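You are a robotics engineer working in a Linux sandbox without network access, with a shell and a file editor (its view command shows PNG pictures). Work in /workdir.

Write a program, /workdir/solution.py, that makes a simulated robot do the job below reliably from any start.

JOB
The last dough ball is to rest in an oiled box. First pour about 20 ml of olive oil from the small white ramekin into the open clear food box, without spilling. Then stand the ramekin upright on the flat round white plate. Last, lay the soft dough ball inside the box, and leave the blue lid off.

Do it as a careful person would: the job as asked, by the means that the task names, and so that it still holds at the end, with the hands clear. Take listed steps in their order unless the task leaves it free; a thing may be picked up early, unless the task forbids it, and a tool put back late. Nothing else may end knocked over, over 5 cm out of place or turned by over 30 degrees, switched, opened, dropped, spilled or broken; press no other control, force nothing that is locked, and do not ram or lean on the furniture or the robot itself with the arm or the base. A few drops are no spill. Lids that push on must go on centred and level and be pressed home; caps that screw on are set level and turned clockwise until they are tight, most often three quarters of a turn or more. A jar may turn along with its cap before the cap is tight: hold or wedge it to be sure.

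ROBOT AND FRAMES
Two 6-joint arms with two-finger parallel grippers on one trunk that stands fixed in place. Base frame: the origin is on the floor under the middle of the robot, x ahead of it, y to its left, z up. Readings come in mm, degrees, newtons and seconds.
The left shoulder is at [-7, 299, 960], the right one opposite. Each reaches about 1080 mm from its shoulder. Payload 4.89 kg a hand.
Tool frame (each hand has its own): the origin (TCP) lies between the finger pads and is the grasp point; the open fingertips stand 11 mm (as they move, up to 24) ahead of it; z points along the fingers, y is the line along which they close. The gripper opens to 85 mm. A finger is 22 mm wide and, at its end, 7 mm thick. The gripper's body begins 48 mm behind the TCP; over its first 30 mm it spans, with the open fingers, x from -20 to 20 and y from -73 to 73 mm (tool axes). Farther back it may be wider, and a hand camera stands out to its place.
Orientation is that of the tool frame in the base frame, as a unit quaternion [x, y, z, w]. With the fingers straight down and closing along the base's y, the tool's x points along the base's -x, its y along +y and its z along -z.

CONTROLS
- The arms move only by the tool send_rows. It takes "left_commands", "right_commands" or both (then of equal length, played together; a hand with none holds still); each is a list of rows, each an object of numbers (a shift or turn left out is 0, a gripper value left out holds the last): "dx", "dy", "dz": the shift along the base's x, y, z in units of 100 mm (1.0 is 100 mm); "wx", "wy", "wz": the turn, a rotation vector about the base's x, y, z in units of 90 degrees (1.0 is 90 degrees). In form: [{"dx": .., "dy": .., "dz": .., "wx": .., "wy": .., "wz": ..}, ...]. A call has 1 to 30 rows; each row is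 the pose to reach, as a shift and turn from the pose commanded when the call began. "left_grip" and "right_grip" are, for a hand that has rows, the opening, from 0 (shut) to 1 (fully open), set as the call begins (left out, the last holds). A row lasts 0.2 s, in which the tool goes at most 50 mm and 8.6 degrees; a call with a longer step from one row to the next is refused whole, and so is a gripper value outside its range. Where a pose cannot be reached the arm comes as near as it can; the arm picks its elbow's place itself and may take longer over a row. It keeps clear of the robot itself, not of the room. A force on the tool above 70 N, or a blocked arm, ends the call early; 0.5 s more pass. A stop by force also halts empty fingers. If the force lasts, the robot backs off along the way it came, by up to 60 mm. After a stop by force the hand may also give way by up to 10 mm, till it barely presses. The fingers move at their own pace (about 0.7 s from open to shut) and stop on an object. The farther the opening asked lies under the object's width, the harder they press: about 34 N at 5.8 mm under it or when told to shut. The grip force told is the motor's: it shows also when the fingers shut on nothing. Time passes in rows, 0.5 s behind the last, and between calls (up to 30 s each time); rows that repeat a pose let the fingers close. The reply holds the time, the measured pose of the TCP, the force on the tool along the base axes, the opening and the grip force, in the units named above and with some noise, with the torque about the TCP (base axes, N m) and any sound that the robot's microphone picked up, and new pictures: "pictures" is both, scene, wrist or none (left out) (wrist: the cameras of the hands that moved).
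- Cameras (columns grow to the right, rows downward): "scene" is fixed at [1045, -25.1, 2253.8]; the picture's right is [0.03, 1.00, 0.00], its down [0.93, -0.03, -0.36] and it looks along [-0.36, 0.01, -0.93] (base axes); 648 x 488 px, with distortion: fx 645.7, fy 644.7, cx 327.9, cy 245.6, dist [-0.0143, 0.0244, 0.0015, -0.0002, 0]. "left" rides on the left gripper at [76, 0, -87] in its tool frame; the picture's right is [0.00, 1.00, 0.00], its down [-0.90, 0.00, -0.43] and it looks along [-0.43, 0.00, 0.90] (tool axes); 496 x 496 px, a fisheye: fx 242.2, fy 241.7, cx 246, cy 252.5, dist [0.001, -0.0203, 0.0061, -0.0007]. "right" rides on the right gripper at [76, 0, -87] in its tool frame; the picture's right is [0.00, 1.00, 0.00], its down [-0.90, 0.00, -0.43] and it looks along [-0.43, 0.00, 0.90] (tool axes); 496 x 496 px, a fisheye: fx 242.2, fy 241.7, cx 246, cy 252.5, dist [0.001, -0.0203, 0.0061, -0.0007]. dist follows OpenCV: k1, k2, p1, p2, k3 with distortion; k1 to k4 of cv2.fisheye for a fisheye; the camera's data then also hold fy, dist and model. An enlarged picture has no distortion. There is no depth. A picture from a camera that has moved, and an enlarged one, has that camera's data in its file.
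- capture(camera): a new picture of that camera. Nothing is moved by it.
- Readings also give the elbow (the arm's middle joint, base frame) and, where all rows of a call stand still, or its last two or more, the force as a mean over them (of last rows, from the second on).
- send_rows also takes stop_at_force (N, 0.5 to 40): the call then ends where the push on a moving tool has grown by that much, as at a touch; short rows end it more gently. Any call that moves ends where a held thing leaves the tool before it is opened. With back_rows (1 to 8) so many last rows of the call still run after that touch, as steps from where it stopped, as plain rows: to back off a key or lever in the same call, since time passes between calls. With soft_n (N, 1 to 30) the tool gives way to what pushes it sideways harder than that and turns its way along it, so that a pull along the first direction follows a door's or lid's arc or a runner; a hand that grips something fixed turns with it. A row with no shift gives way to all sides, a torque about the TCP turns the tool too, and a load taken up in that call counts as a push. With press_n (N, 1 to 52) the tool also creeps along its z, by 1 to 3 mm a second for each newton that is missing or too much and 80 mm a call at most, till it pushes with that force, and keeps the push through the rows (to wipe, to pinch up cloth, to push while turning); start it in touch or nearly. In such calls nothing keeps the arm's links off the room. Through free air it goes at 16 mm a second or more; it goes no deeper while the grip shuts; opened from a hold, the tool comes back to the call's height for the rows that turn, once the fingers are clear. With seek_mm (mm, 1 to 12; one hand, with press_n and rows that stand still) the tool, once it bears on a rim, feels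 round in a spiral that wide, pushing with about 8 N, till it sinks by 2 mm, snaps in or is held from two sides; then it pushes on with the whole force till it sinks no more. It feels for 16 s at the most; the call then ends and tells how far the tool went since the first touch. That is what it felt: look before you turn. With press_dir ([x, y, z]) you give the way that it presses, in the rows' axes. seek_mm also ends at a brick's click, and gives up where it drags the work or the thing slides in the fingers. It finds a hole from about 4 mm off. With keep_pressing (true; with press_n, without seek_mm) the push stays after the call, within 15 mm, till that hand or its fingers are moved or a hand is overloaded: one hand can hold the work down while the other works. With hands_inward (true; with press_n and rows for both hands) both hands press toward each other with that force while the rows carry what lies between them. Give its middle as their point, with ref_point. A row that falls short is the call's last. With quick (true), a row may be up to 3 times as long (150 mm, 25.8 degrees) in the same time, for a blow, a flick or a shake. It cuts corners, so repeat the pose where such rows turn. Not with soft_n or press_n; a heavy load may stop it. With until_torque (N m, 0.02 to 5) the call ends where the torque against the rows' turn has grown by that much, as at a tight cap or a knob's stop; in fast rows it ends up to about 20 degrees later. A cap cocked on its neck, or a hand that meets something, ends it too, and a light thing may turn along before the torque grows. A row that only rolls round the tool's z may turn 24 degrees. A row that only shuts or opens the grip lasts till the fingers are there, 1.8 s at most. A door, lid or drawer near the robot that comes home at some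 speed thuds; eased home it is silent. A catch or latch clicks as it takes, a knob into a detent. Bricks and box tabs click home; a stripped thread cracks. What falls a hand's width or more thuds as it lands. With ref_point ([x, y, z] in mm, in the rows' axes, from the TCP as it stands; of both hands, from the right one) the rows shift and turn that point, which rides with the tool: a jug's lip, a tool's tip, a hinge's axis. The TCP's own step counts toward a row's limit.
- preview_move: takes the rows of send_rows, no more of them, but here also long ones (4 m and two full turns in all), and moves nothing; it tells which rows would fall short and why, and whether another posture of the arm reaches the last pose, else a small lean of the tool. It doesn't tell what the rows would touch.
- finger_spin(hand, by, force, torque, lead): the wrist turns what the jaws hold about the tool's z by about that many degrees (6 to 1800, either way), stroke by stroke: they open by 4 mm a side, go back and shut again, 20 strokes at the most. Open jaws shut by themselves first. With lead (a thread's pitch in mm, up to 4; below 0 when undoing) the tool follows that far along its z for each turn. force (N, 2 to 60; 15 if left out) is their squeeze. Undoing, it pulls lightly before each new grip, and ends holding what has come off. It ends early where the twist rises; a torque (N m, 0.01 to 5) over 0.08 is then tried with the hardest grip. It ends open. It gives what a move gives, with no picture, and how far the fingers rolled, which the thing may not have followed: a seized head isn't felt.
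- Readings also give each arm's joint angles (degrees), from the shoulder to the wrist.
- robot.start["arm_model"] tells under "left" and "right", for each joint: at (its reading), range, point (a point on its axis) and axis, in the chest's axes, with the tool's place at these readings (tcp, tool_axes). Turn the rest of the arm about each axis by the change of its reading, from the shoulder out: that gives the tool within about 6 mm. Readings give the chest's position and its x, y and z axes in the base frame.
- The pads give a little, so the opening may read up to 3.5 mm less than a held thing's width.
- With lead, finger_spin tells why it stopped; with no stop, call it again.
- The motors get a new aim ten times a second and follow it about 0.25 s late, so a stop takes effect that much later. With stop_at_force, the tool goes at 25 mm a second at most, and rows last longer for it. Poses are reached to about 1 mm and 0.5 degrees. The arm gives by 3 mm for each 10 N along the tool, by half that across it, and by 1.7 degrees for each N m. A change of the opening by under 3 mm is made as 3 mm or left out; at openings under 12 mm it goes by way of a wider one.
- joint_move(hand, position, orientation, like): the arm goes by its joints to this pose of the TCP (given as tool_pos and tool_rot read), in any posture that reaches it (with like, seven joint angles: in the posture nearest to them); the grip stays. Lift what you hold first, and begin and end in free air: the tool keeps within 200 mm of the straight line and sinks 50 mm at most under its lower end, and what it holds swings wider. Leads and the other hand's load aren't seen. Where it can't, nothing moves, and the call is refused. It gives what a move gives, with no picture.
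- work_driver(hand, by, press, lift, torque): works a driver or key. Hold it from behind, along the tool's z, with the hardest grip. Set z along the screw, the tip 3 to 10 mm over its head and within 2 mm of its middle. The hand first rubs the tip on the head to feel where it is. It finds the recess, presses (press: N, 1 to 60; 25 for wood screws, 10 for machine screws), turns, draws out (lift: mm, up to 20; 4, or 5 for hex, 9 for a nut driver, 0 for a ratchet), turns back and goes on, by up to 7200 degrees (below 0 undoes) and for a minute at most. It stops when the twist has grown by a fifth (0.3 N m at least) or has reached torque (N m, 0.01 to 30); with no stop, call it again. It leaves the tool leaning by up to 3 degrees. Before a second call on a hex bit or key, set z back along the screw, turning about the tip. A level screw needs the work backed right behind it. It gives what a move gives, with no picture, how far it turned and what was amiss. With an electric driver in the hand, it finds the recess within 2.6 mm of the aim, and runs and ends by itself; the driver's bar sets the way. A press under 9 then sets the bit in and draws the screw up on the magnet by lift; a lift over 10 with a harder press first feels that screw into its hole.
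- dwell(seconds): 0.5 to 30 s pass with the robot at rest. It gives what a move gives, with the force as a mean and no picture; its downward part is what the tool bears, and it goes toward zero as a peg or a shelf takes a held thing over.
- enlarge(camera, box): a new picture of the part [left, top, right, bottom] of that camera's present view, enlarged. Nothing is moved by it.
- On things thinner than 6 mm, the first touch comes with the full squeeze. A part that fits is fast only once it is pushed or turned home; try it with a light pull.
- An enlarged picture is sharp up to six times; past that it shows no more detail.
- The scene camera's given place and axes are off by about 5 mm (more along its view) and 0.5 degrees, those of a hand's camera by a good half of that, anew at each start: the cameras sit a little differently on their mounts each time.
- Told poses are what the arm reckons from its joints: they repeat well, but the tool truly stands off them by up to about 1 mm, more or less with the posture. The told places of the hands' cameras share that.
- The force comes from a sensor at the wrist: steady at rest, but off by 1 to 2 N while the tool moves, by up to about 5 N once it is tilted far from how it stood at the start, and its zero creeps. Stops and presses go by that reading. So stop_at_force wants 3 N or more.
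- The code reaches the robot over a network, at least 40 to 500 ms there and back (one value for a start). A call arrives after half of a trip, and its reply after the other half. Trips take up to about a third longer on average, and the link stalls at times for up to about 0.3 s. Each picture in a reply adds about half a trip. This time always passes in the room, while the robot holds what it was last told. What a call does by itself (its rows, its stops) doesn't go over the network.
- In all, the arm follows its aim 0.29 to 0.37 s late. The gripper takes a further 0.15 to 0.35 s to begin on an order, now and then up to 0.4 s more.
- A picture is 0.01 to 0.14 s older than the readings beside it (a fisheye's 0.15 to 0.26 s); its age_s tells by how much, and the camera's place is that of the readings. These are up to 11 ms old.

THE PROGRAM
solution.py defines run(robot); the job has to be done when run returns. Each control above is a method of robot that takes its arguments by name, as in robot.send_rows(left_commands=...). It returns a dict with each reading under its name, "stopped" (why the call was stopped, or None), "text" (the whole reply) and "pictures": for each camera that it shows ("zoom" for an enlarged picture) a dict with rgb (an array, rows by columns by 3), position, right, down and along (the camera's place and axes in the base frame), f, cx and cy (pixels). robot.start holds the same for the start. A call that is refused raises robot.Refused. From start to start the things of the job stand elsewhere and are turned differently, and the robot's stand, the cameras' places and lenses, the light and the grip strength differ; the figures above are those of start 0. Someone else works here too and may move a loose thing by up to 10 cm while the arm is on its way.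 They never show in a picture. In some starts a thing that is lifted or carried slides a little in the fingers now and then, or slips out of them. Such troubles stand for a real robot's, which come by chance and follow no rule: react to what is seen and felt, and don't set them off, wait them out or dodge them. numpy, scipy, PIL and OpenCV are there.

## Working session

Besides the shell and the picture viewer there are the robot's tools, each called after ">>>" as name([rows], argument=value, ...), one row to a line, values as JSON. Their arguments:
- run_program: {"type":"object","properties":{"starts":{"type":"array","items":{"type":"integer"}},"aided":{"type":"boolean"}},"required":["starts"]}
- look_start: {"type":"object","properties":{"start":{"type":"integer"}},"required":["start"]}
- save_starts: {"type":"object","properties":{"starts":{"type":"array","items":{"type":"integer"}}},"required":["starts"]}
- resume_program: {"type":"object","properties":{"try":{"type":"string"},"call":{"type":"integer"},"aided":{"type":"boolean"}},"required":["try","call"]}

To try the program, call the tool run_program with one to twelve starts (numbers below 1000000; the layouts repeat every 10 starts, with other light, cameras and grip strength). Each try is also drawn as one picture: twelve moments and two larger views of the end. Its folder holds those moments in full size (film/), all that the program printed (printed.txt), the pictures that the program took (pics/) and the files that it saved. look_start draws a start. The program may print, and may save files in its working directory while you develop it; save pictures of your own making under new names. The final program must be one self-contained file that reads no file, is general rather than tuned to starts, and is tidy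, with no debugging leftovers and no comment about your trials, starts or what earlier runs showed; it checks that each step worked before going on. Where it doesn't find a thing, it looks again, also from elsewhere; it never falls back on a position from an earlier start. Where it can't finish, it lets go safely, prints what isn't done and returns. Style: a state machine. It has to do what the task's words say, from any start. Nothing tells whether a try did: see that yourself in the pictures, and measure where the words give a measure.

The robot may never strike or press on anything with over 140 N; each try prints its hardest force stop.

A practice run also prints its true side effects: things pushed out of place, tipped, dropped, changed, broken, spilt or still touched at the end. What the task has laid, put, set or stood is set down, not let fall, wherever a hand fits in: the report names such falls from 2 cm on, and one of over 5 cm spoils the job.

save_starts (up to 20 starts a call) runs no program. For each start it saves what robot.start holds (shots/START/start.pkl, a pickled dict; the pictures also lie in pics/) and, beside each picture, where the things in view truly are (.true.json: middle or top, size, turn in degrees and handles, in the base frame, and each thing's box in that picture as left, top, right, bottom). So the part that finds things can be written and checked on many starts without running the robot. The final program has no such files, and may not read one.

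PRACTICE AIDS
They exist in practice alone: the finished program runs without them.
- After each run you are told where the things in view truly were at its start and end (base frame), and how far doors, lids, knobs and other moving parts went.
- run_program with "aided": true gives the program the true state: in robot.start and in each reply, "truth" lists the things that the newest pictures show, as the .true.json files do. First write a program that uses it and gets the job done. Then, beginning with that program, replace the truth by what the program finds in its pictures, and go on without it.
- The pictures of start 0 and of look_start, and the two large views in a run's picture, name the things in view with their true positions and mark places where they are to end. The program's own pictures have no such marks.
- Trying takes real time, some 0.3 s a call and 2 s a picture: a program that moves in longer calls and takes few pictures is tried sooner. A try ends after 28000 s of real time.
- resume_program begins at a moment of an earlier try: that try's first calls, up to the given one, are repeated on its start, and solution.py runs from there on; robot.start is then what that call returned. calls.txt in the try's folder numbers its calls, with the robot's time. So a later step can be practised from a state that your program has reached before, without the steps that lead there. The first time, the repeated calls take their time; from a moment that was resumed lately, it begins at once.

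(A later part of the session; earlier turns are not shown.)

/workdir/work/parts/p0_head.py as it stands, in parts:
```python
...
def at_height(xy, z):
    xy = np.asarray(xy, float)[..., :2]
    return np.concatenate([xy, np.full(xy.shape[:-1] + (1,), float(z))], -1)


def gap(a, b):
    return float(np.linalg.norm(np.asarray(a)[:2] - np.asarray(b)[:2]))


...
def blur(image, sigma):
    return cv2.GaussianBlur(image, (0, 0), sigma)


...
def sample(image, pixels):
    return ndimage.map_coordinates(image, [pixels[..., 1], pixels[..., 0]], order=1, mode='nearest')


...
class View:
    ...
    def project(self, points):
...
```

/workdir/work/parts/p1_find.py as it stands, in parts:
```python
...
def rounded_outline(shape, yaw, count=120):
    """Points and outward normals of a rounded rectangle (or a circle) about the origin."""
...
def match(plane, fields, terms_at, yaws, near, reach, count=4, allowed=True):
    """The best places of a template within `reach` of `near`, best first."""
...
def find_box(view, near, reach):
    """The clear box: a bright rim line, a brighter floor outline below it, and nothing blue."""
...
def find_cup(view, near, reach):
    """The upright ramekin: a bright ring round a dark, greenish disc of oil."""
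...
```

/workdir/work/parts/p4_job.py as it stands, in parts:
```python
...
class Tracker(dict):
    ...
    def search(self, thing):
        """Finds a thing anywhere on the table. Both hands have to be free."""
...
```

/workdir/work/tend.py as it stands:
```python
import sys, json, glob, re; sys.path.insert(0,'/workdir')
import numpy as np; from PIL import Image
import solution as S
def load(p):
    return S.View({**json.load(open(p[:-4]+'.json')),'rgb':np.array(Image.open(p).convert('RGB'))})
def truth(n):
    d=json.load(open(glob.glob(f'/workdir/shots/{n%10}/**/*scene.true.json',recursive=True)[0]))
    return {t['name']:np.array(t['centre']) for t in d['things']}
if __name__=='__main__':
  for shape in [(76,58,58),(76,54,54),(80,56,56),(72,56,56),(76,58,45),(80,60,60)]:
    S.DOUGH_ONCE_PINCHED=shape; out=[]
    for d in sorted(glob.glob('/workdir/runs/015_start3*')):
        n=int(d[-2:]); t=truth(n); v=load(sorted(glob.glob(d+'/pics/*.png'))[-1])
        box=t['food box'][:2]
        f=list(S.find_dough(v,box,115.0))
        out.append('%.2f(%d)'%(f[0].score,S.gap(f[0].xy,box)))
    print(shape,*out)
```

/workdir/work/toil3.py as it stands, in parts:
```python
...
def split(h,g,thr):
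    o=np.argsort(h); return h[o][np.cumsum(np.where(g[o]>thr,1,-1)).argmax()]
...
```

View /tmp/ends.png

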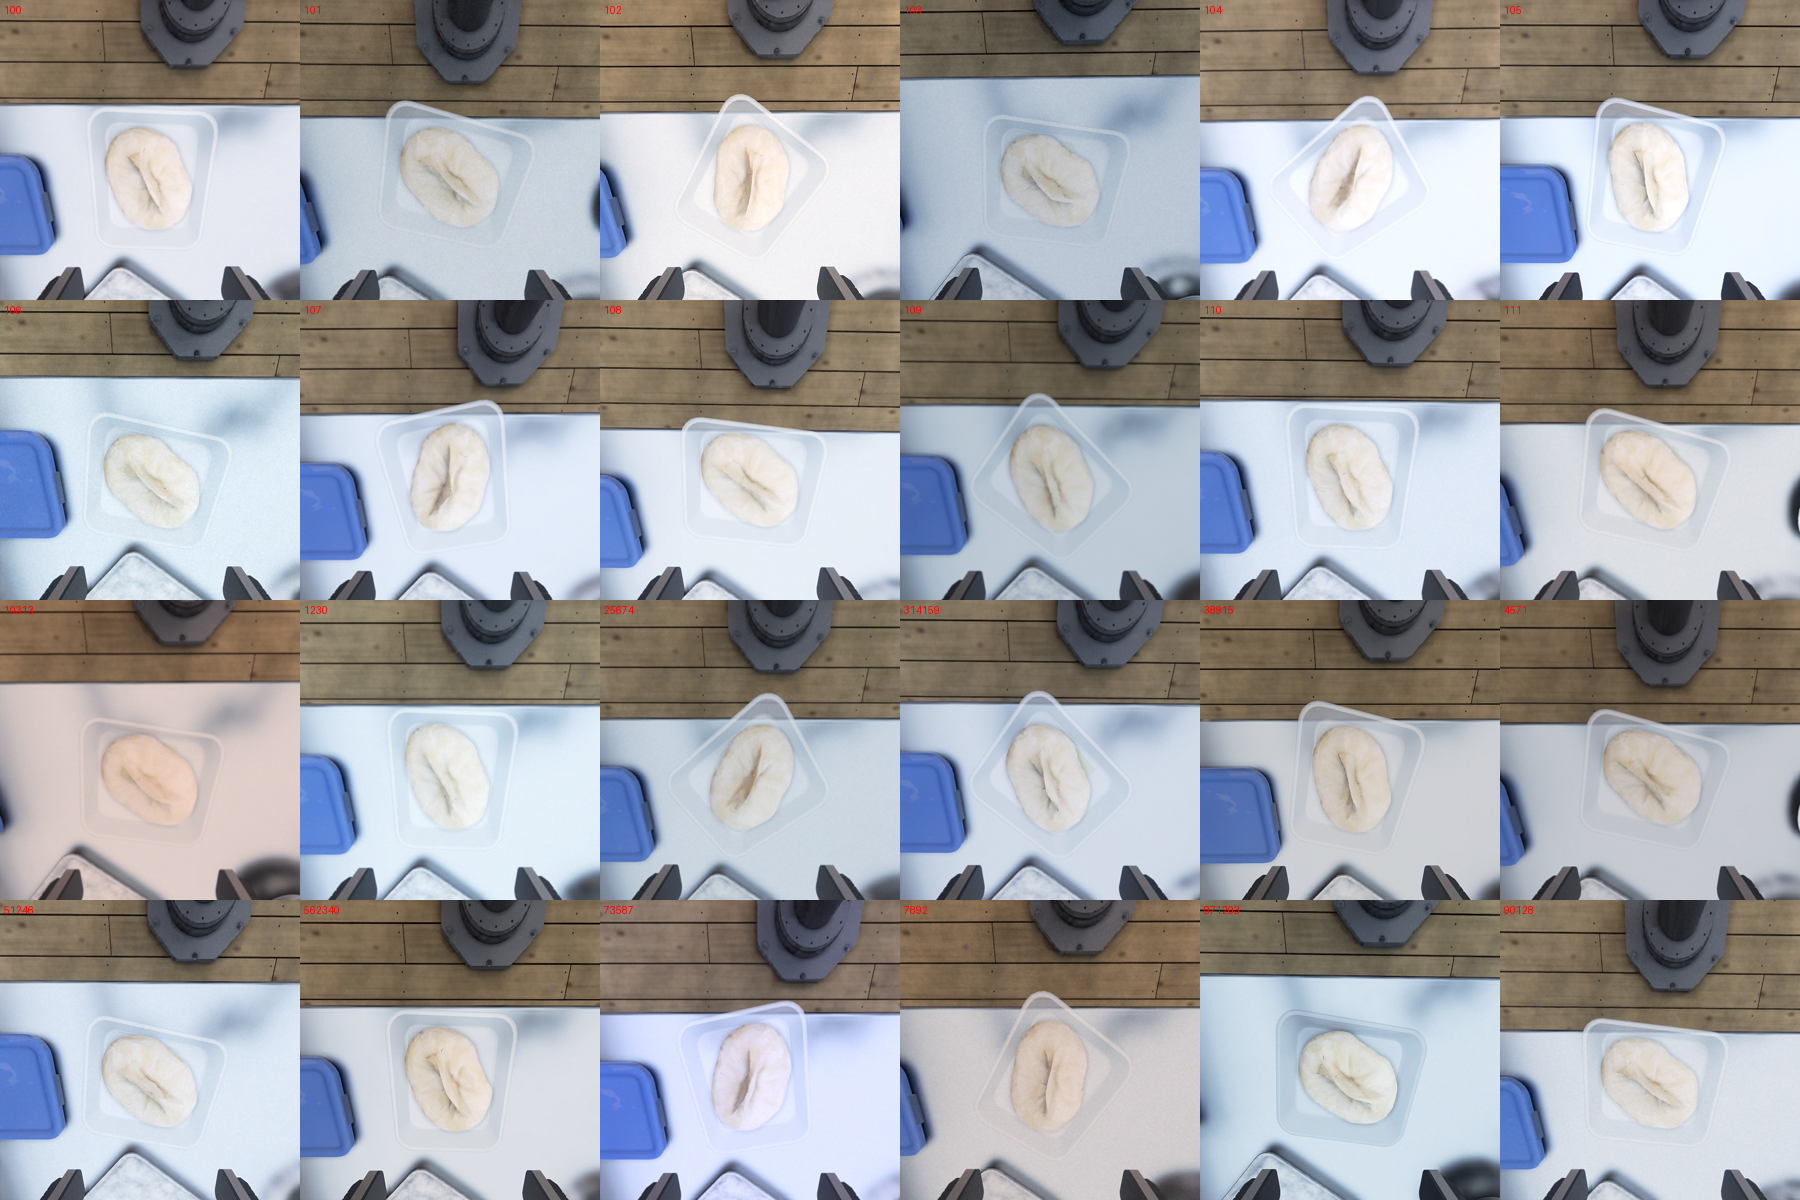

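View /workdir/runs/034_start871203/film.png

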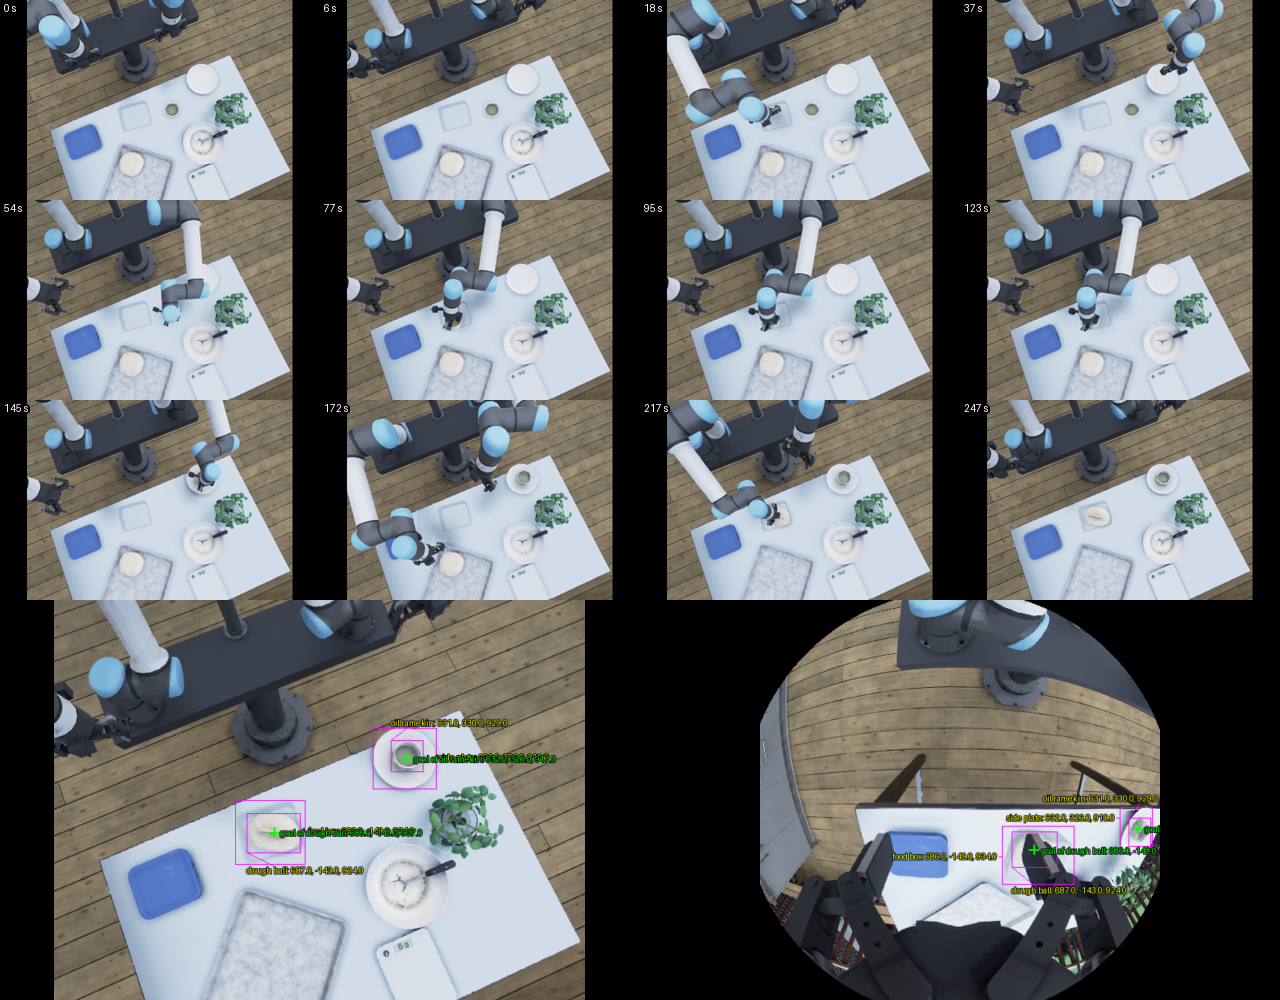

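```bash
cd /workdir/work && cat > t871.py <<'E'
from tend import *; from pic import pic
run='034_start871203'; box=np.array([686.,-149.]); ims=[]
for c in (6,16,19,22,25,28,54,58,68,72,76,86,124,127,130,132,151,156,159,162,176,179):
    f=pic(run,c); v=load(f); r=list(S.find_box(v,box,115.0))[:2]; s=list(S.find_box(v,box,5.0))[:1]
    print(c,np.round(v.origin),[(np.round(x.xy-box).tolist(),round(x.yaw),round(x.score,2)) for x in r+s])
    ims.append(np.array(Image.open(f).convert('RGB').resize((300,300))))
ims+= [ims[0]*0]*2
Image.fromarray(np.concatenate([np.concatenate(ims[i:i+6],1) for i in range(0,24,6)],0)).save('/tmp/g.png')
E
python3 t871.py
```

```text
6 [ 823.  -43. 2030.] [([-9.0, -13.0], 83, 0.73), ([38.0, 4.0], 172, 0.39), ([3.0, 5.0], 165, 0.21)]
16 [ 646.   63. 1178.] [([30.0, 77.0], 125, 0.29), ([-22.0, 29.0], 79, 0.24), ([-2.0, 5.0], 171, 0.17)]
19 [ 622. -162. 1262.] [([9.0, -23.0], 173, 0.56), ([-50.0, -14.0], 172, 0.54), ([-130.0, -130.0], 124, 0.19)]
22 [ 557. -232. 1247.] [([7.0, 4.0], 83, 0.73), ([-0.0, -48.0], 82, 0.48), ([0.0, -7.0], 172, 0.39)]
25 [ 648. -403. 1350.] [([-17.0, 3.0], 79, 0.43), ([116.0, 9.0], 143, 0.41), ([-6.0, 3.0], 82, 0.36)]
28 [ 494. -431. 1333.] [([8.0, -4.0], 81, 0.61), ([-15.0, -34.0], 81, 0.49), ([7.0, -2.0], 83, 0.62)]
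54 [ 494. -431. 1333.] [([10.0, 2.0], 82, 0.65), ([-65.0, 7.0], 90, 0.54), ([4.0, 5.0], 76, 0.38)]
58 [ 494. -431. 1333.] [([7.0, 3.0], 82, 0.45), ([-64.0, 97.0], 91, 0.43), ([-123.0, -130.0], 93, 0.41)]
68 [ 494. -431. 1333.] [([-7.0, 3.0], 81, 0.67), ([-63.0, 10.0], 88, 0.45), ([6.0, 2.0], 83, 0.53)]
72 [ 823.  -43. 2030.] [([6.0, -16.0], 84, 0.41), ([-57.0, -33.0], 144, 0.4), ([2.0, 5.0], 2, 0.27)]
76 [ 494. -431. 1333.] [([7.0, 2.0], 83, 0.43), ([82.0, -17.0], 54, 0.41), ([-128.0, -129.0], 90, 0.41)]
86 [ 494. -431. 1333.] [([7.0, 2.0], 82, 0.58), ([-63.0, 10.0], 88, 0.5), ([7.0, 1.0], 82, 0.58)]Traceback (most recent call last):
  File "/workdir/work/t871.py", line 4, in <module>
    f=pic(run,c); v=load(f); r=list(S.find_box(v,box,115.0))[:2]; s=list(S.find_box(v,box,5.0))[:1]
  File "/workdir/work/pic.py", line 7, in pic
    return files[shots.index(call)]
                 ~~~~~~~~~~~^^^^^^
ValueError: 124 is not in list
```

View /tmp/g.png

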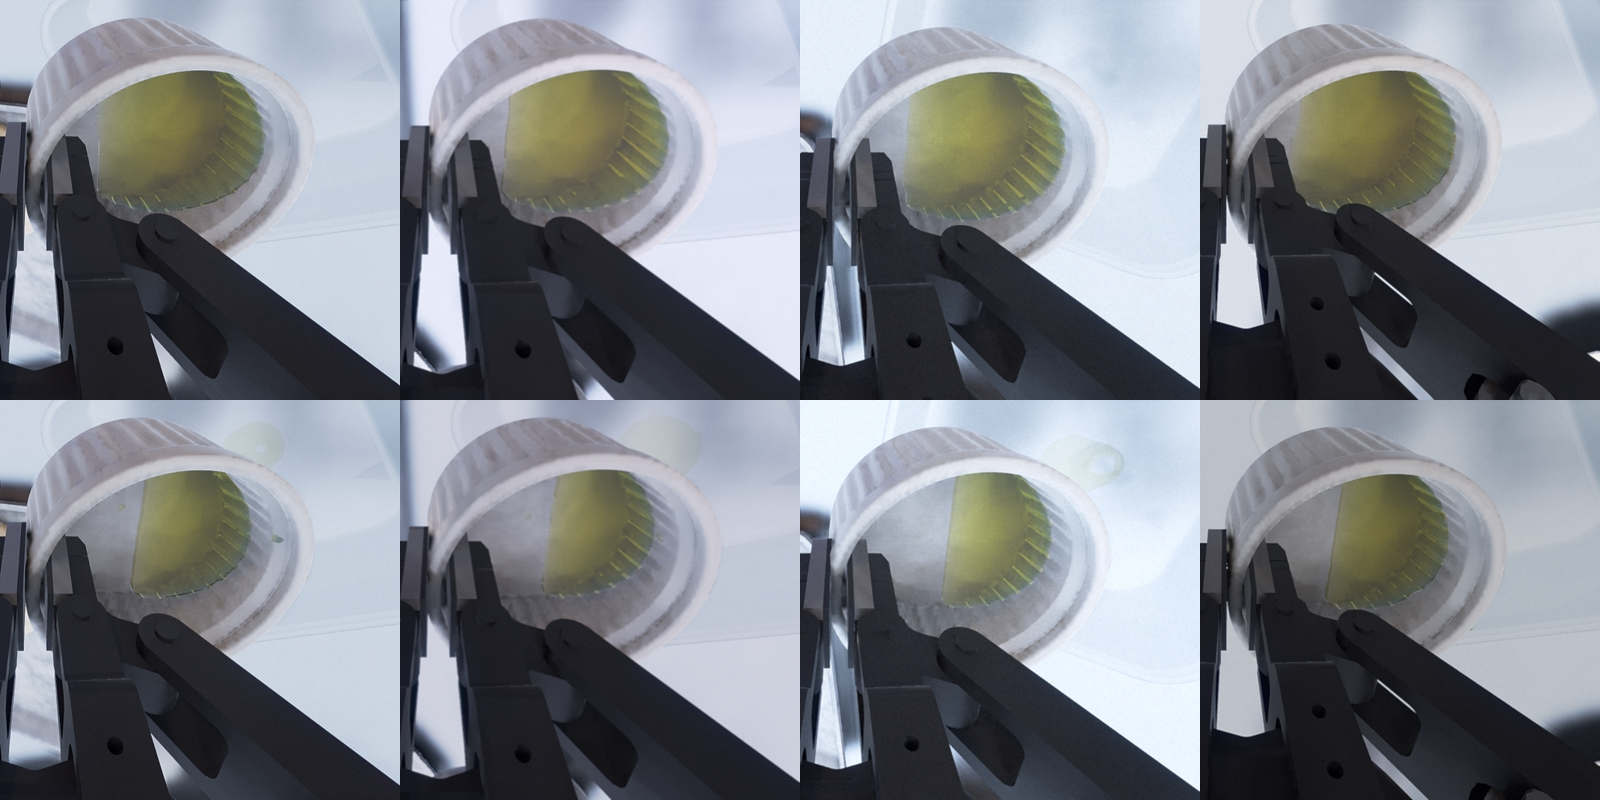

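```bash
cd /workdir/work && cat > t871.py <<'E'
from tend import *; from pic import pic
run='034_start871203'; ims=[]
for c in (6,19,22,25,28,68,126,132):
    f=pic(run,c); ims.append(np.array(Image.open(f).convert('RGB').resize((450,450))))
Image.fromarray(np.concatenate([np.concatenate(ims[i:i+4],1) for i in range(0,8,4)],0)).save('/tmp/g2.png')
E
python3 t871.py; ls /workdir/work
```

```text
a.png
boxo.py
build.sh
calcup.py
expo.py
fit0.py
lib0.py
log.txt
m0.png
m1.png
m2.png
m3.png
mont.py
obox.py
oil.pkl
parts
parts_draft
pic.py
prof.py
sub.py
summ.py
t871.py
tbox2.py
tbox3.py
tbox4.py
tbox5.py
tbox6.py
tboxoil.py
tcup.py
tcup2.py
tcup3.py
tend.py
tfind.py
tfit.py
toff.py
toil.py
toil2.py
toil3.py
tscale.py
tscene.py
tshow.py
vbox.py
vbox2.py
```

View /tmp/g2.png

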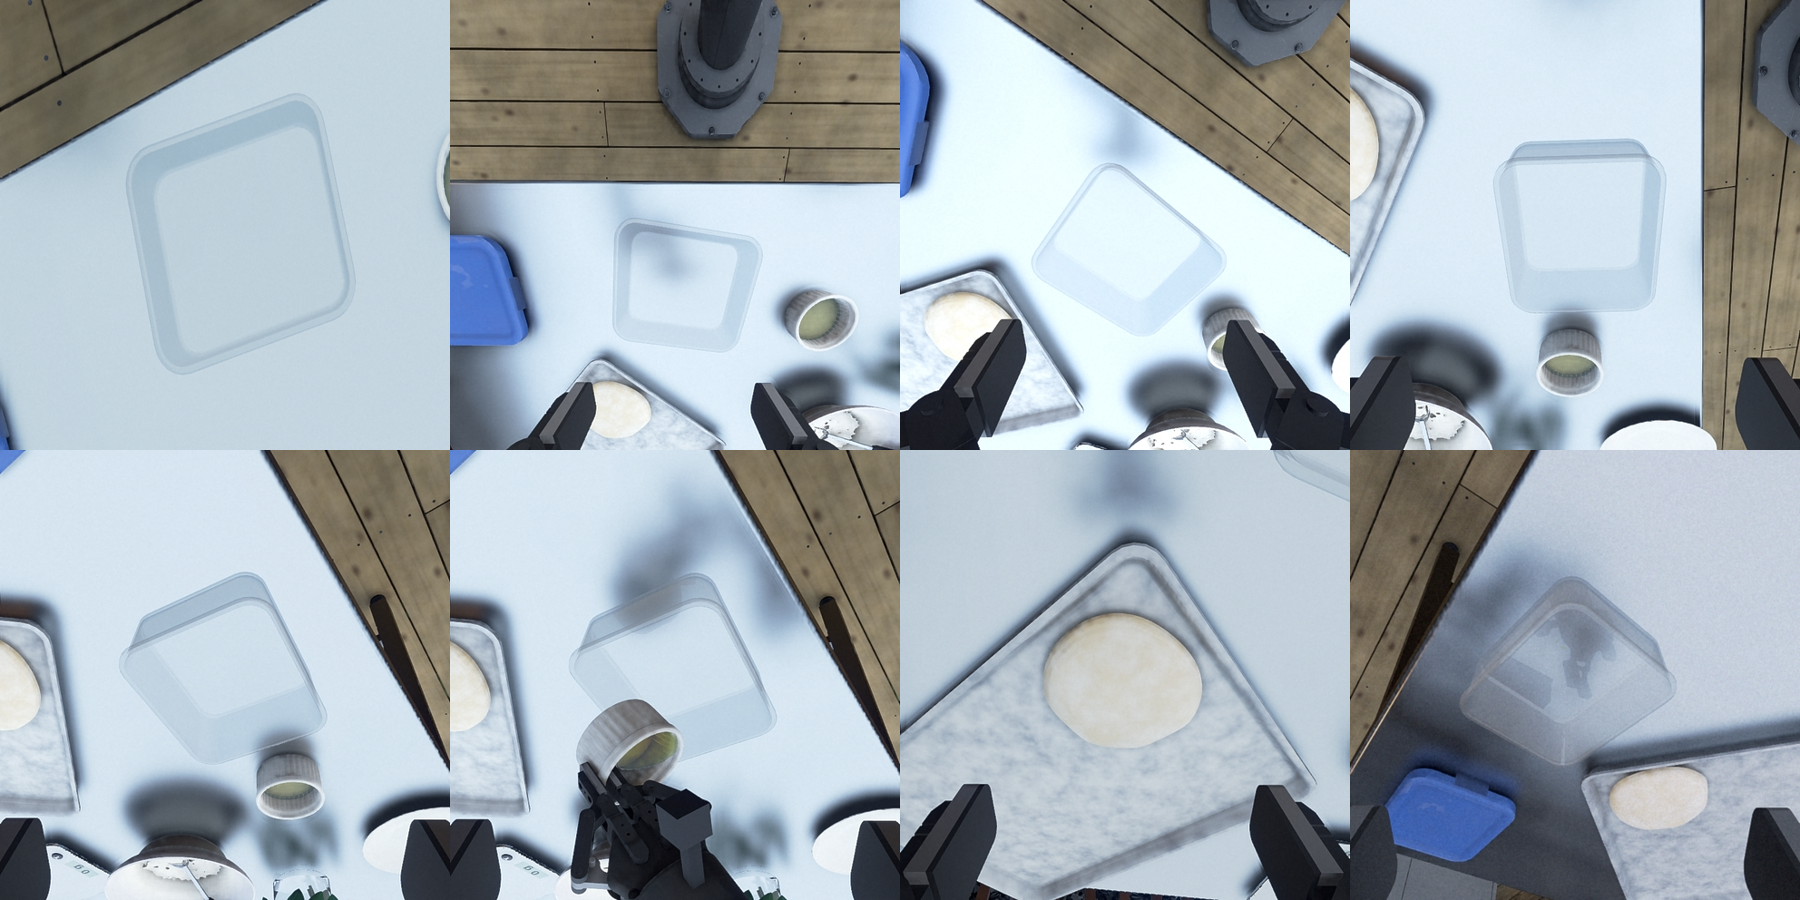

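```bash
cd /workdir/work && cat > boxset.py <<'E'
"""all logged looks at the box, with the truth"""
from tend import *; from pic import pic
import pickle
TR={0:(607,-184,-2),1:(535,-72,76.5),2:(653,-129,-33),3:(686,-149,82),4:(591,-130,-54),5:(641,-173,168),6:(639,-205,79),7:(547,-254,10),8:(527,-105,-96),9:(609,-253,49)}
def looks(pats):
    for pat in pats:
        for d in sorted(glob.glob('/workdir/runs/'+pat)):
            run=d.split('/')[-1]; n=int(run.split('start')[1]); L=open(d+'/log.txt').read()
            if 'MOVED food box' in L and run[:3]<'035': continue
            off={}
            for cam in('left','right'):
                g=re.search(r"'%s': array\(\[(.*?)\]"%cam,L); off[cam]=float(g[1].split(',')[2]) if g else 0
            state=''
            for l in L.splitlines():
                g=re.match(r'\d+ == (\w+)',l)
                if g: state=g[1]
                g=re.match(r'(\d+) spot food box (\w+) (.*)',l)
                if g:
                    try: f=pic(run,int(g[1]))
                    except ValueError: continue
                    yield dict(run=run,n=n,file=f,cam=g[2],state=state,off=off.get(g[2],0),truth=TR[n%10],call=int(g[1]))
def view(r):
    v=load(r['file']); v.origin=v.origin+r['off']*v.axes[2]; return v
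if __name__=='__main__':
    R=list(looks(['026_*','027_*','032_*']))
    run='034_start871203'
    for c,cam,st in[(6,'scene','let_go'),(19,'right','s'),(22,'right','s'),(25,'right','s'),(28,'right','s'),(54,'right','carry_to_box'),(58,'right','carry_to_box'),(68,'right','pour'),(72,'right','pour'),(86,'right','pour'),(120,'right','look_at_dough'),(123,'right','look_at_dough'),(129,'left','look_at_dough'),(132,'left','look_at_dough'),(151,'left','lay_dough'),(155,'left','lay_dough'),(159,'left','lay_dough'),(162,'left','lay_dough'),(176,'right','check_dough'),(179,'right','check_dough')]:
        R.append(dict(run=run,n=871203,file=pic(run,c),cam=cam,state=st,off=0,truth=TR[3],call=c))
    pickle.dump(R,open('boxset.pkl','wb')); print(len(R))
    import collections; print(collections.Counter((r['cam'],r['state']) for r in R))
E
python3 boxset.py; cat > tb7.py <<'E'
from boxset import *
from multiprocessing import Pool
R=pickle.load(open('boxset.pkl','rb'))
def one(r):
    v=view(r); t=np.array(r['truth'][:2],float)
    f=list(S.find_box(v,t,115.0)); good=[x for x in f if S.gap(x.xy,t)<(25 if r['cam']=='scene' else 10) and abs((x.yaw-r['truth'][2]+90)%180-90)<8]
    bad=[x.score for x in f if not any(x is g for g in good)]
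    return (good[0].score if good else 0, max(bad,default=0), S.gap(good[0].xy,t) if good else np.nan)
if __name__=='__main__':
    import os; print(os.cpu_count())
    with Pool(2) as p: out=np.array(p.map(one,R))
    np.save('tb7.npy',out)
    for run in sorted({r['run'] for r in R}):
        print(run,' '.join('%s%d'%(r['cam'][0],o[0]*100) for r,o in zip(R,out) if r['run']==run),'| bad',int(100*max(o[1] for r,o in zip(R,out) if r['run']==run)))
E
time python3 tb7.py
```

```text
425
Counter({('right', 'carry_to_box'): 74, ('left', 'lay_dough'): 74, ('right', 'let_go'): 73, ('scene', 'let_go'): 45, ('right', 'pour'): 38, ('right', 'look_at_dough'): 38, ('left', 'look_at_dough'): 37, ('right', 'check_dough'): 37, ('left', 'let_go'): 4, ('right', 's'): 4, ('scene', 'carry_to_box'): 1})
2
026_start60 s75 r96 r84 r80 r0 r71 r96 l90 l88 l52 r95 | bad 57
026_start61 s90 r97 r86 r82 r59 r64 r96 l88 l85 l63 r95 | bad 49
026_start62 s84 r94 r79 r75 r52 r72 r94 l88 l88 l52 r94 | bad 48
026_start63 s80 r97 r84 r81 r65 r60 r96 l85 l88 l53 r94 | bad 54
026_start64 s81 r91 r80 r78 r56 r68 r91 l92 l85 l54 r90 | bad 45
026_start65 s73 r96 r84 r83 r64 r65 r0 r78 l88 l87 l51 r95 | bad 48
026_start66 s84 r93 r85 r84 r62 r0 r93 l85 l84 l54 r91 | bad 60
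026_start67 s85 r97 r82 r80 r56 r61 r97 l75 l71 l56 r95 | bad 50
026_start68 s83 r96 r78 r81 r63 r57 r96 l86 l81 l54 r94 | bad 53
026_start69 s88 r97 r72 r79 r59 r63 r98 l93 l90 l51 r95 | bad 47
026_start70 s81 r97 r62 r82 r63 r69 r97 l88 l85 l58 r96 | bad 54
026_start71 s87 r97 r86 r81 r59 r64 r97 l87 l82 l61 r94 | bad 53
027_start73 s81 r78 r70 r0 r48 r52 r79 l69 l76 l42 r73 | bad 57
027_start75 s59 s0 s0 l85 r93 r82 r80 r61 r61 r93 l85 l84 l57 r93 | bad 47
027_start76 s85 r97 r78 r74 r65 r0 r97 l88 l89 l60 r94 | bad 59
027_start77 s87 r97 r83 r82 r67 r67 r97 l95 l91 l69 r95 | bad 53
027_start78 s70 r91 r80 r83 r62 r55 r92 l93 l88 l61 r89 | bad 53
027_start79 s67 r84 r57 r70 r49 r56 r83 l94 l88 l54 r84 | bad 50
027_start80 s75 r95 r84 r79 r62 r71 r96 l86 l84 l60 r95 | bad 57
027_start81 s95 r81 r74 s95 r81 r78 r68 r54 r56 r81 l89 l85 l58 r75 | bad 50
027_start83 s82 r96 r81 r76 r60 r59 r96 l77 l80 l58 r93 | bad 54
027_start84 s86 r96 r81 r80 r60 r57 r96 l91 l85 l64 r95 | bad 47
027_start85 s85 r93 r84 r82 r64 r58 r94 l83 l79 l55 r94 | bad 46
032_start86 s72 r98 r87 r86 r67 r59 r98 l86 l86 l57 r95 | bad 52
032_start87 s60 s0 s0 l83 r96 r81 r80 r70 r62 r96 l94 l90 l69 r93 | bad 52
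032_start88 s92 r97 r86 r88 r60 r59 r98 l87 l81 l58 r95 | bad 55
032_start89 s0 s0 s0 l86 r0 r68 r74 r43 r0 s0 r0 r0 r0 r0 l91 l86 l51 r0 | bad 71
032_start90 s83 r97 r80 r81 r62 r72 r97 l87 l85 l52 r96 | bad 55
032_start91 s88 r97 r86 r84 r62 r60 r97 l83 l79 l60 r95 | bad 51
032_start92 s56 s0 s0 l86 r97 r80 r79 r56 r66 r97 l86 l87 l58 r96 | bad 50
032_start93 s68 r95 r79 r80 r56 r0 r95 l86 l90 l59 r92 | bad 55
032_start94 s64 r96 r78 r78 r55 r62 r96 l89 l83 l54 r94 | bad 46
032_start95 s80 r97 r77 r84 r65 r66 r97 l88 l86 l59 r96 | bad 50
032_start96 s81 r96 r82 r82 r65 r63 r96 l87 l87 l51 r93 | bad 50
032_start97 s83 r97 r81 r82 r64 r65 r97 l94 l90 l70 r96 | bad 51
034_start871203 s72 r0 r73 r0 r60 r0 r44 r66 r0 r58 r0 r72 l0 l0 l68 l0 l0 l0 r0 r56 | bad 65
real	0m53.856s
user	1m38.379s
sys	0m5.074s
```

```bash
cd /workdir/work && cat > tb8.py <<'E'
from boxset import *
import cv2
R=pickle.load(open('boxset.pkl','rb'))
def strip(v,t,z,shape):
    pts,nor=S.rounded_outline(shape,t[2],240)
    d=np.arange(-14,14.1,0.5)
    P=np.array(t[:2])+pts[None]+d[:,None,None]*nor[None]
    im=S.sample(S.blur(v.log[...,0],0.7),v.project(S.at_height(P,z)))
    return im
rows=[]
for run in ['026_start60','027_start73','027_start79','027_start81','032_start87','032_start89','032_start92','034_start871203']:
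    rs=[r for r in R if r['run']==run]
    pick=[rs[0]]+[r for r in rs if r['cam']=='right'][:2]+[r for r in rs if r['cam']=='left' and r['state']=='look_at_dough'][-1:]
    row=[]
    for r in pick:
        im=strip(view(r),r['truth'],S.BOX_RIM_Z,S.BOX_RIM); im=im-np.median(im[-8:])
        im=np.clip(128+im*700,0,255).astype('u1'); im=cv2.resize(im,(440,114)); im[57,::8]=0; im[:,-3:]=0; im[-2:]=0
        cv2.putText(im,run[-8:]+r['cam'],(2,12),0,0.4,255); row.append(im)
    rows.append(np.concatenate(row,1))
Image.fromarray(np.concatenate(rows,0)).save('/tmp/g2.png')
E
python3 tb8.py
```

```text
(no output)
```

View /tmp/g2.png

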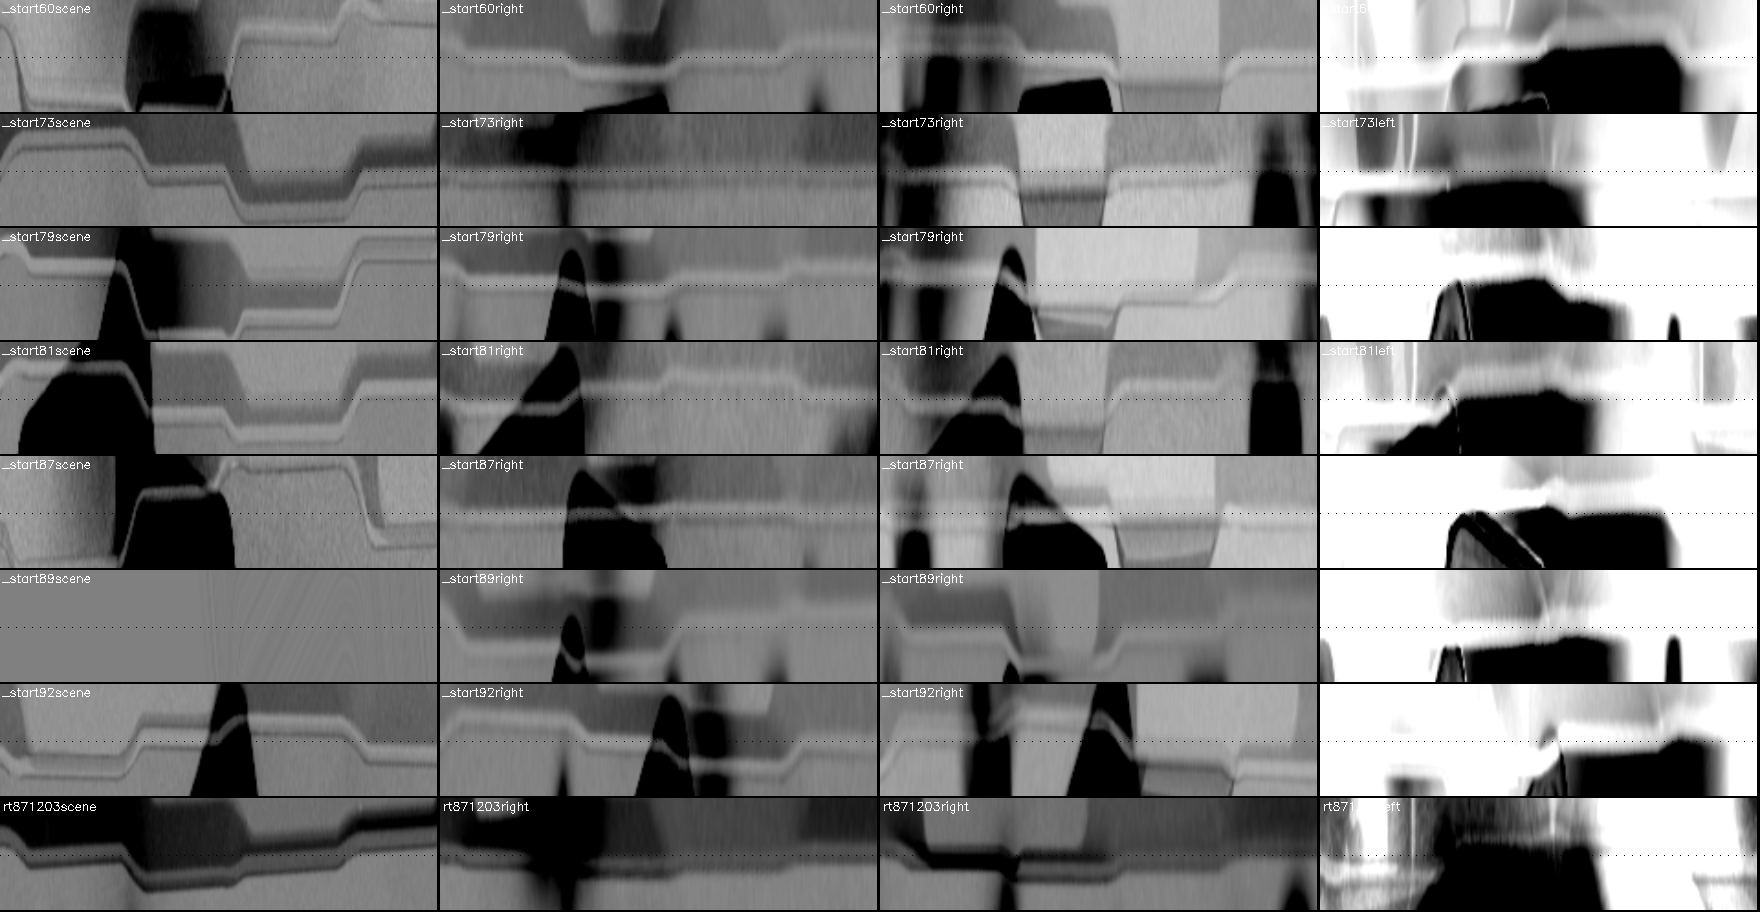

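```bash
cd /workdir && grep -E 'spot|offsets|MOVED' runs/032_start89/log.txt | cut -c1-170; for d in runs/032_* runs/028_*; do grep offsets $d/log.txt | sed 's/array//g' | cut -d' ' -f3- ; done
```

```text
6 spot food box scene None
7 spot food box scene None
8 spot food box scene None
12 spot food box left [ 611.2 -251.7] 49.0 0.88
16 spot dough ball scene [ 891.8 -277.1] -0.1 0.94
18 spot plate scene [654.1 189.1] 1.4 1.00
20 spot ramekin scene [681.8 -20.7] 1.1 1.02
26 spot food box right None
29 spot food box right [ 604.  -257.9] 49.5 0.68
32 spot food box right [ 607.9 -260.4] 48.1 0.74
38 spot plate left [650.1 177. ] 0.3 0.99
38 offsets {'scene': array([-10.5,  -2.1,   0.5]), 'right': array([ 0. ,  0. , -8.3]), 'left': array([ 0. ,  0. , -3.1])}
41 spot ramekin left [677.3 -27.5] 1.1 1.04
45 spot ramekin left [677.3 -27.2] 0.6 0.83
48 spot ramekin left [676.6 -27.6] -0.2 0.70
58 spot food box right [ 606.2 -262.2] 47.6 0.44
62 spot food box right None
63 spot food box scene None
66 spot food box right None
69 spot food box right [ 604.4 -263.2] 48.6 0.72
79 spot food box right [ 603.6 -263. ] 49.6 0.65
90 spot plate scene [648.1 179.6] -0.2 1.00
95 spot plate scene [648.2 175.4] 0.2 0.61
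98 spot plate scene [649.8 175.5] 0.5 0.55
107 spot plate left [650.3 177.4] -0.1 0.99
110 spot ramekin left [651.2 179.9] 0.6 1.02
113 spot food box right [ 601.6 -255.4] 49.5 0.62
116 spot dough ball right [ 876.4 -283.2] -0.5 0.78
119 spot food box left [ 608.1 -253. ] 49.8 0.92
123 spot dough ball right [ 879.8 -281.1] 0.5 0.90
126 spot dough ball right [ 881.1 -285.7] 11.6 0.80
136 spot food box left [ 608.3 -252.3] 50.0 0.86
140 spot food box left [ 607.3 -251.8] 48.8 0.52
154 spot food box right [ 602.1 -255.4] 49.4 0.67
157 spot dough ball right [ 602.1 -253.3] 18.6 0.88
{'scene': ([ 1.4, -3.8,  1.8]), 'right': ([ 0. ,  0. , -1.4]), 'left': ([ 0. ,  0. , -4.5])}
{'scene': ([-3.5, -2.6,  0.9]), 'right': ([ 0. ,  0. , -1.4]), 'left': ([0. , 0. , 2.5])}
{'scene': ([ 7.5,  1.5, -0.3]), 'right': ([0. , 0. , 0.2]), 'left': ([ 0. ,  0. , -0.9])}
{'scene': ([-10.5,  -2.1,   0.5]), 'right': ([ 0. ,  0. , -8.3]), 'left': ([ 0. ,  0. , -3.1])}
{'scene': ([ 6.1, -0.4,  0.1]), 'right': ([0. , 0. , 0.3]), 'left': ([0. , 0. , 2.4])}
{'scene': ([  1.2, -11. ,   3.9]), 'right': ([ 0.,  0., -1.]), 'left': ([ 0. ,  0. , -1.6])}
{'scene': ([ 2.6, -4.6,  0.8]), 'right': ([ 0. ,  0. , -4.3]), 'left': ([ 0. ,  0. , -0.2])}
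{'scene': ([ 2.6, -1.4,  0.3]), 'right': ([ 0. ,  0. , -5.9]), 'left': ([ 0. ,  0. , -5.3])}
{'scene': ([-2.3, 15. , -7.8]), 'right': ([0. , 0. , 0.9]), 'left': ([ 0. ,  0. , -2.4])}
{'scene': ([-1.7, -2. ,  0.8]), 'right': ([0. , 0. , 1.6]), 'left': ([0. , 0. , 1.9])}
{'scene': ([ 3. , -4.6,  1.1]), 'right': ([ 0. ,  0. , -2.5]), 'left': ([ 0. ,  0. , -3.1])}
{'scene': ([ 0.9,  5. , -0.9]), 'right': ([ 0. ,  0. , -1.3]), 'left': ([ 0. ,  0. , -5.3])}
{'scene': ([ -5.1, -10.1,   1.8]), 'right': ([0. , 0. , 2.1]), 'left': ([0., 0., 7.])}
{'scene': ([-0.6, 10.3, -5. ]), 'right': ([0. , 0. , 0.8]), 'left': ([ 0. ,  0. , 10.6])}
{'scene': ([-0.7, 10.4, -5.1]), 'right': ([0. , 0. , 0.8]), 'left': ([ 0. ,  0. , 10.6])}
{'scene': ([ 0.4, -9.2,  1.4]), 'right': ([0. , 0. , 0.8]), 'left': ([0. , 0. , 6.7])}
{'scene': ([-2.5, -3.3,  0.6]), 'right': ([0. , 0. , 8.8]), 'left': ([ 0. ,  0. , -1.2])}
{'scene': ([-6.5,  9.8, -3. ]), 'right': ([ 0. ,  0. , -4.5]), 'left': ([ 0. ,  0. , -2.6])}
{'scene': ([14.1, -1.6,  0.3]), 'right': ([ 0. ,  0. , -5.2]), 'left': ([ 0. ,  0. , -1.3])}
{'scene': ([ -5.8, -12.2,   1.2]), 'right': ([ 0.,  0., -7.]), 'left': ([ 0. ,  0. , -1.9])}
{'scene': ([ 9.9, -2. ,  0.7]), 'right': ([0. , 0. , 2.1]), 'left': ([0. , 0. , 5.9])}
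```

```bash
cd /workdir/work && cat > tb9.py <<'E'
from boxset import *
R=pickle.load(open('boxset.pkl','rb'))
for run,calls in (('032_start89',(26,29,32,113,154)),('032_start87',(6,)),('032_start92',(6,)),('027_start75',(6,))):
  for r in R:
    if r['run']==run and r['call'] in calls:
        t=np.array(r['truth'][:2],float); out=[]
        for sh in np.arange(-24,13,4)*(1 if r['cam']!='scene' else 4):
            v=load(r['file']); v.origin=v.origin+sh*v.axes[2]
            f=next(S.find_box(v,t,30.0),None); out.append('%d:%d(%d)'%(sh,f.score*100,S.gap(f.xy,t)) if f else '-')
        print(run,r['call'],r['cam'],r['off'],*out)
t=np.array([676.,-26])
f=pic('032_start89',23); print(f); out=[]
for sh in np.arange(-24,13,4):
    v=load(f); v.origin=v.origin+sh*v.axes[2]
    x=next(S.find_cup(v,t,115.0),None); out.append('%d:%d(%d)'%(sh,x.score*100,S.gap(x.xy,t)) if x else '-')
print(*out)
ims=[np.array(Image.open(pic('032_start89',c)).convert('RGB').resize((600,600))) for c in (5,23,26)]
Image.fromarray(np.concatenate(ims,1)).save('/tmp/g2.png')
E
python3 tb9.py
```

```text
032_start89 26 right -8.3 -24:56(26) -20:61(24) -16:65(23) -12:65(22) -8:62(21) -4:93(6) 0:97(4) 4:94(3) 8:78(2) 12:56(17)
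032_start89 29 right -8.3 -24:54(10) -20:56(13) -16:57(13) -12:55(13) -8:69(6) -4:84(6) 0:82(6) 4:74(5) 8:64(0) 12:59(3)
032_start89 32 right -8.3 -24:58(5) -20:62(6) -16:67(6) -12:69(7) -8:73(7) -4:73(6) 0:67(6) 4:55(5) 8:44(18) 12:45(19)
032_start89 113 right -8.3 -24:60(26) -20:63(25) -16:65(24) -12:65(22) -8:62(21) -4:92(6) 0:96(5) 4:94(4) 8:79(3) 12:59(1)
032_start89 154 right -8.3 -24:56(26) -20:59(24) -16:60(23) -12:59(22) -8:69(7) -4:92(6) 0:95(5) 4:92(4) 8:73(3) 12:54(4)
032_start87 6 scene 0 -96:61(26) -80:59(26) -64:54(21) -48:66(8) -32:82(10) -16:81(11) 0:59(14) 16:50(6) 32:59(14) 48:64(15)
032_start92 6 scene 0 -96:52(8) -80:52(9) -64:68(13) -48:78(10) -32:76(9) -16:52(13) 0:57(10) 16:58(2) 32:48(27) 48:54(11)
027_start75 6 scene 0 -96:60(29) -80:63(26) -64:54(21) -48:73(20) -32:80(16) -16:78(12) 0:59(8) 16:48(20) 32:48(21) 48:68(7)
/workdir/runs/032_start89/pics/027_zoom.png
-24:78(11) -20:88(9) -16:95(8) -12:96(7) -8:96(6) -4:94(5) 0:90(4) 4:86(3) 8:81(2) 12:71(1)
```

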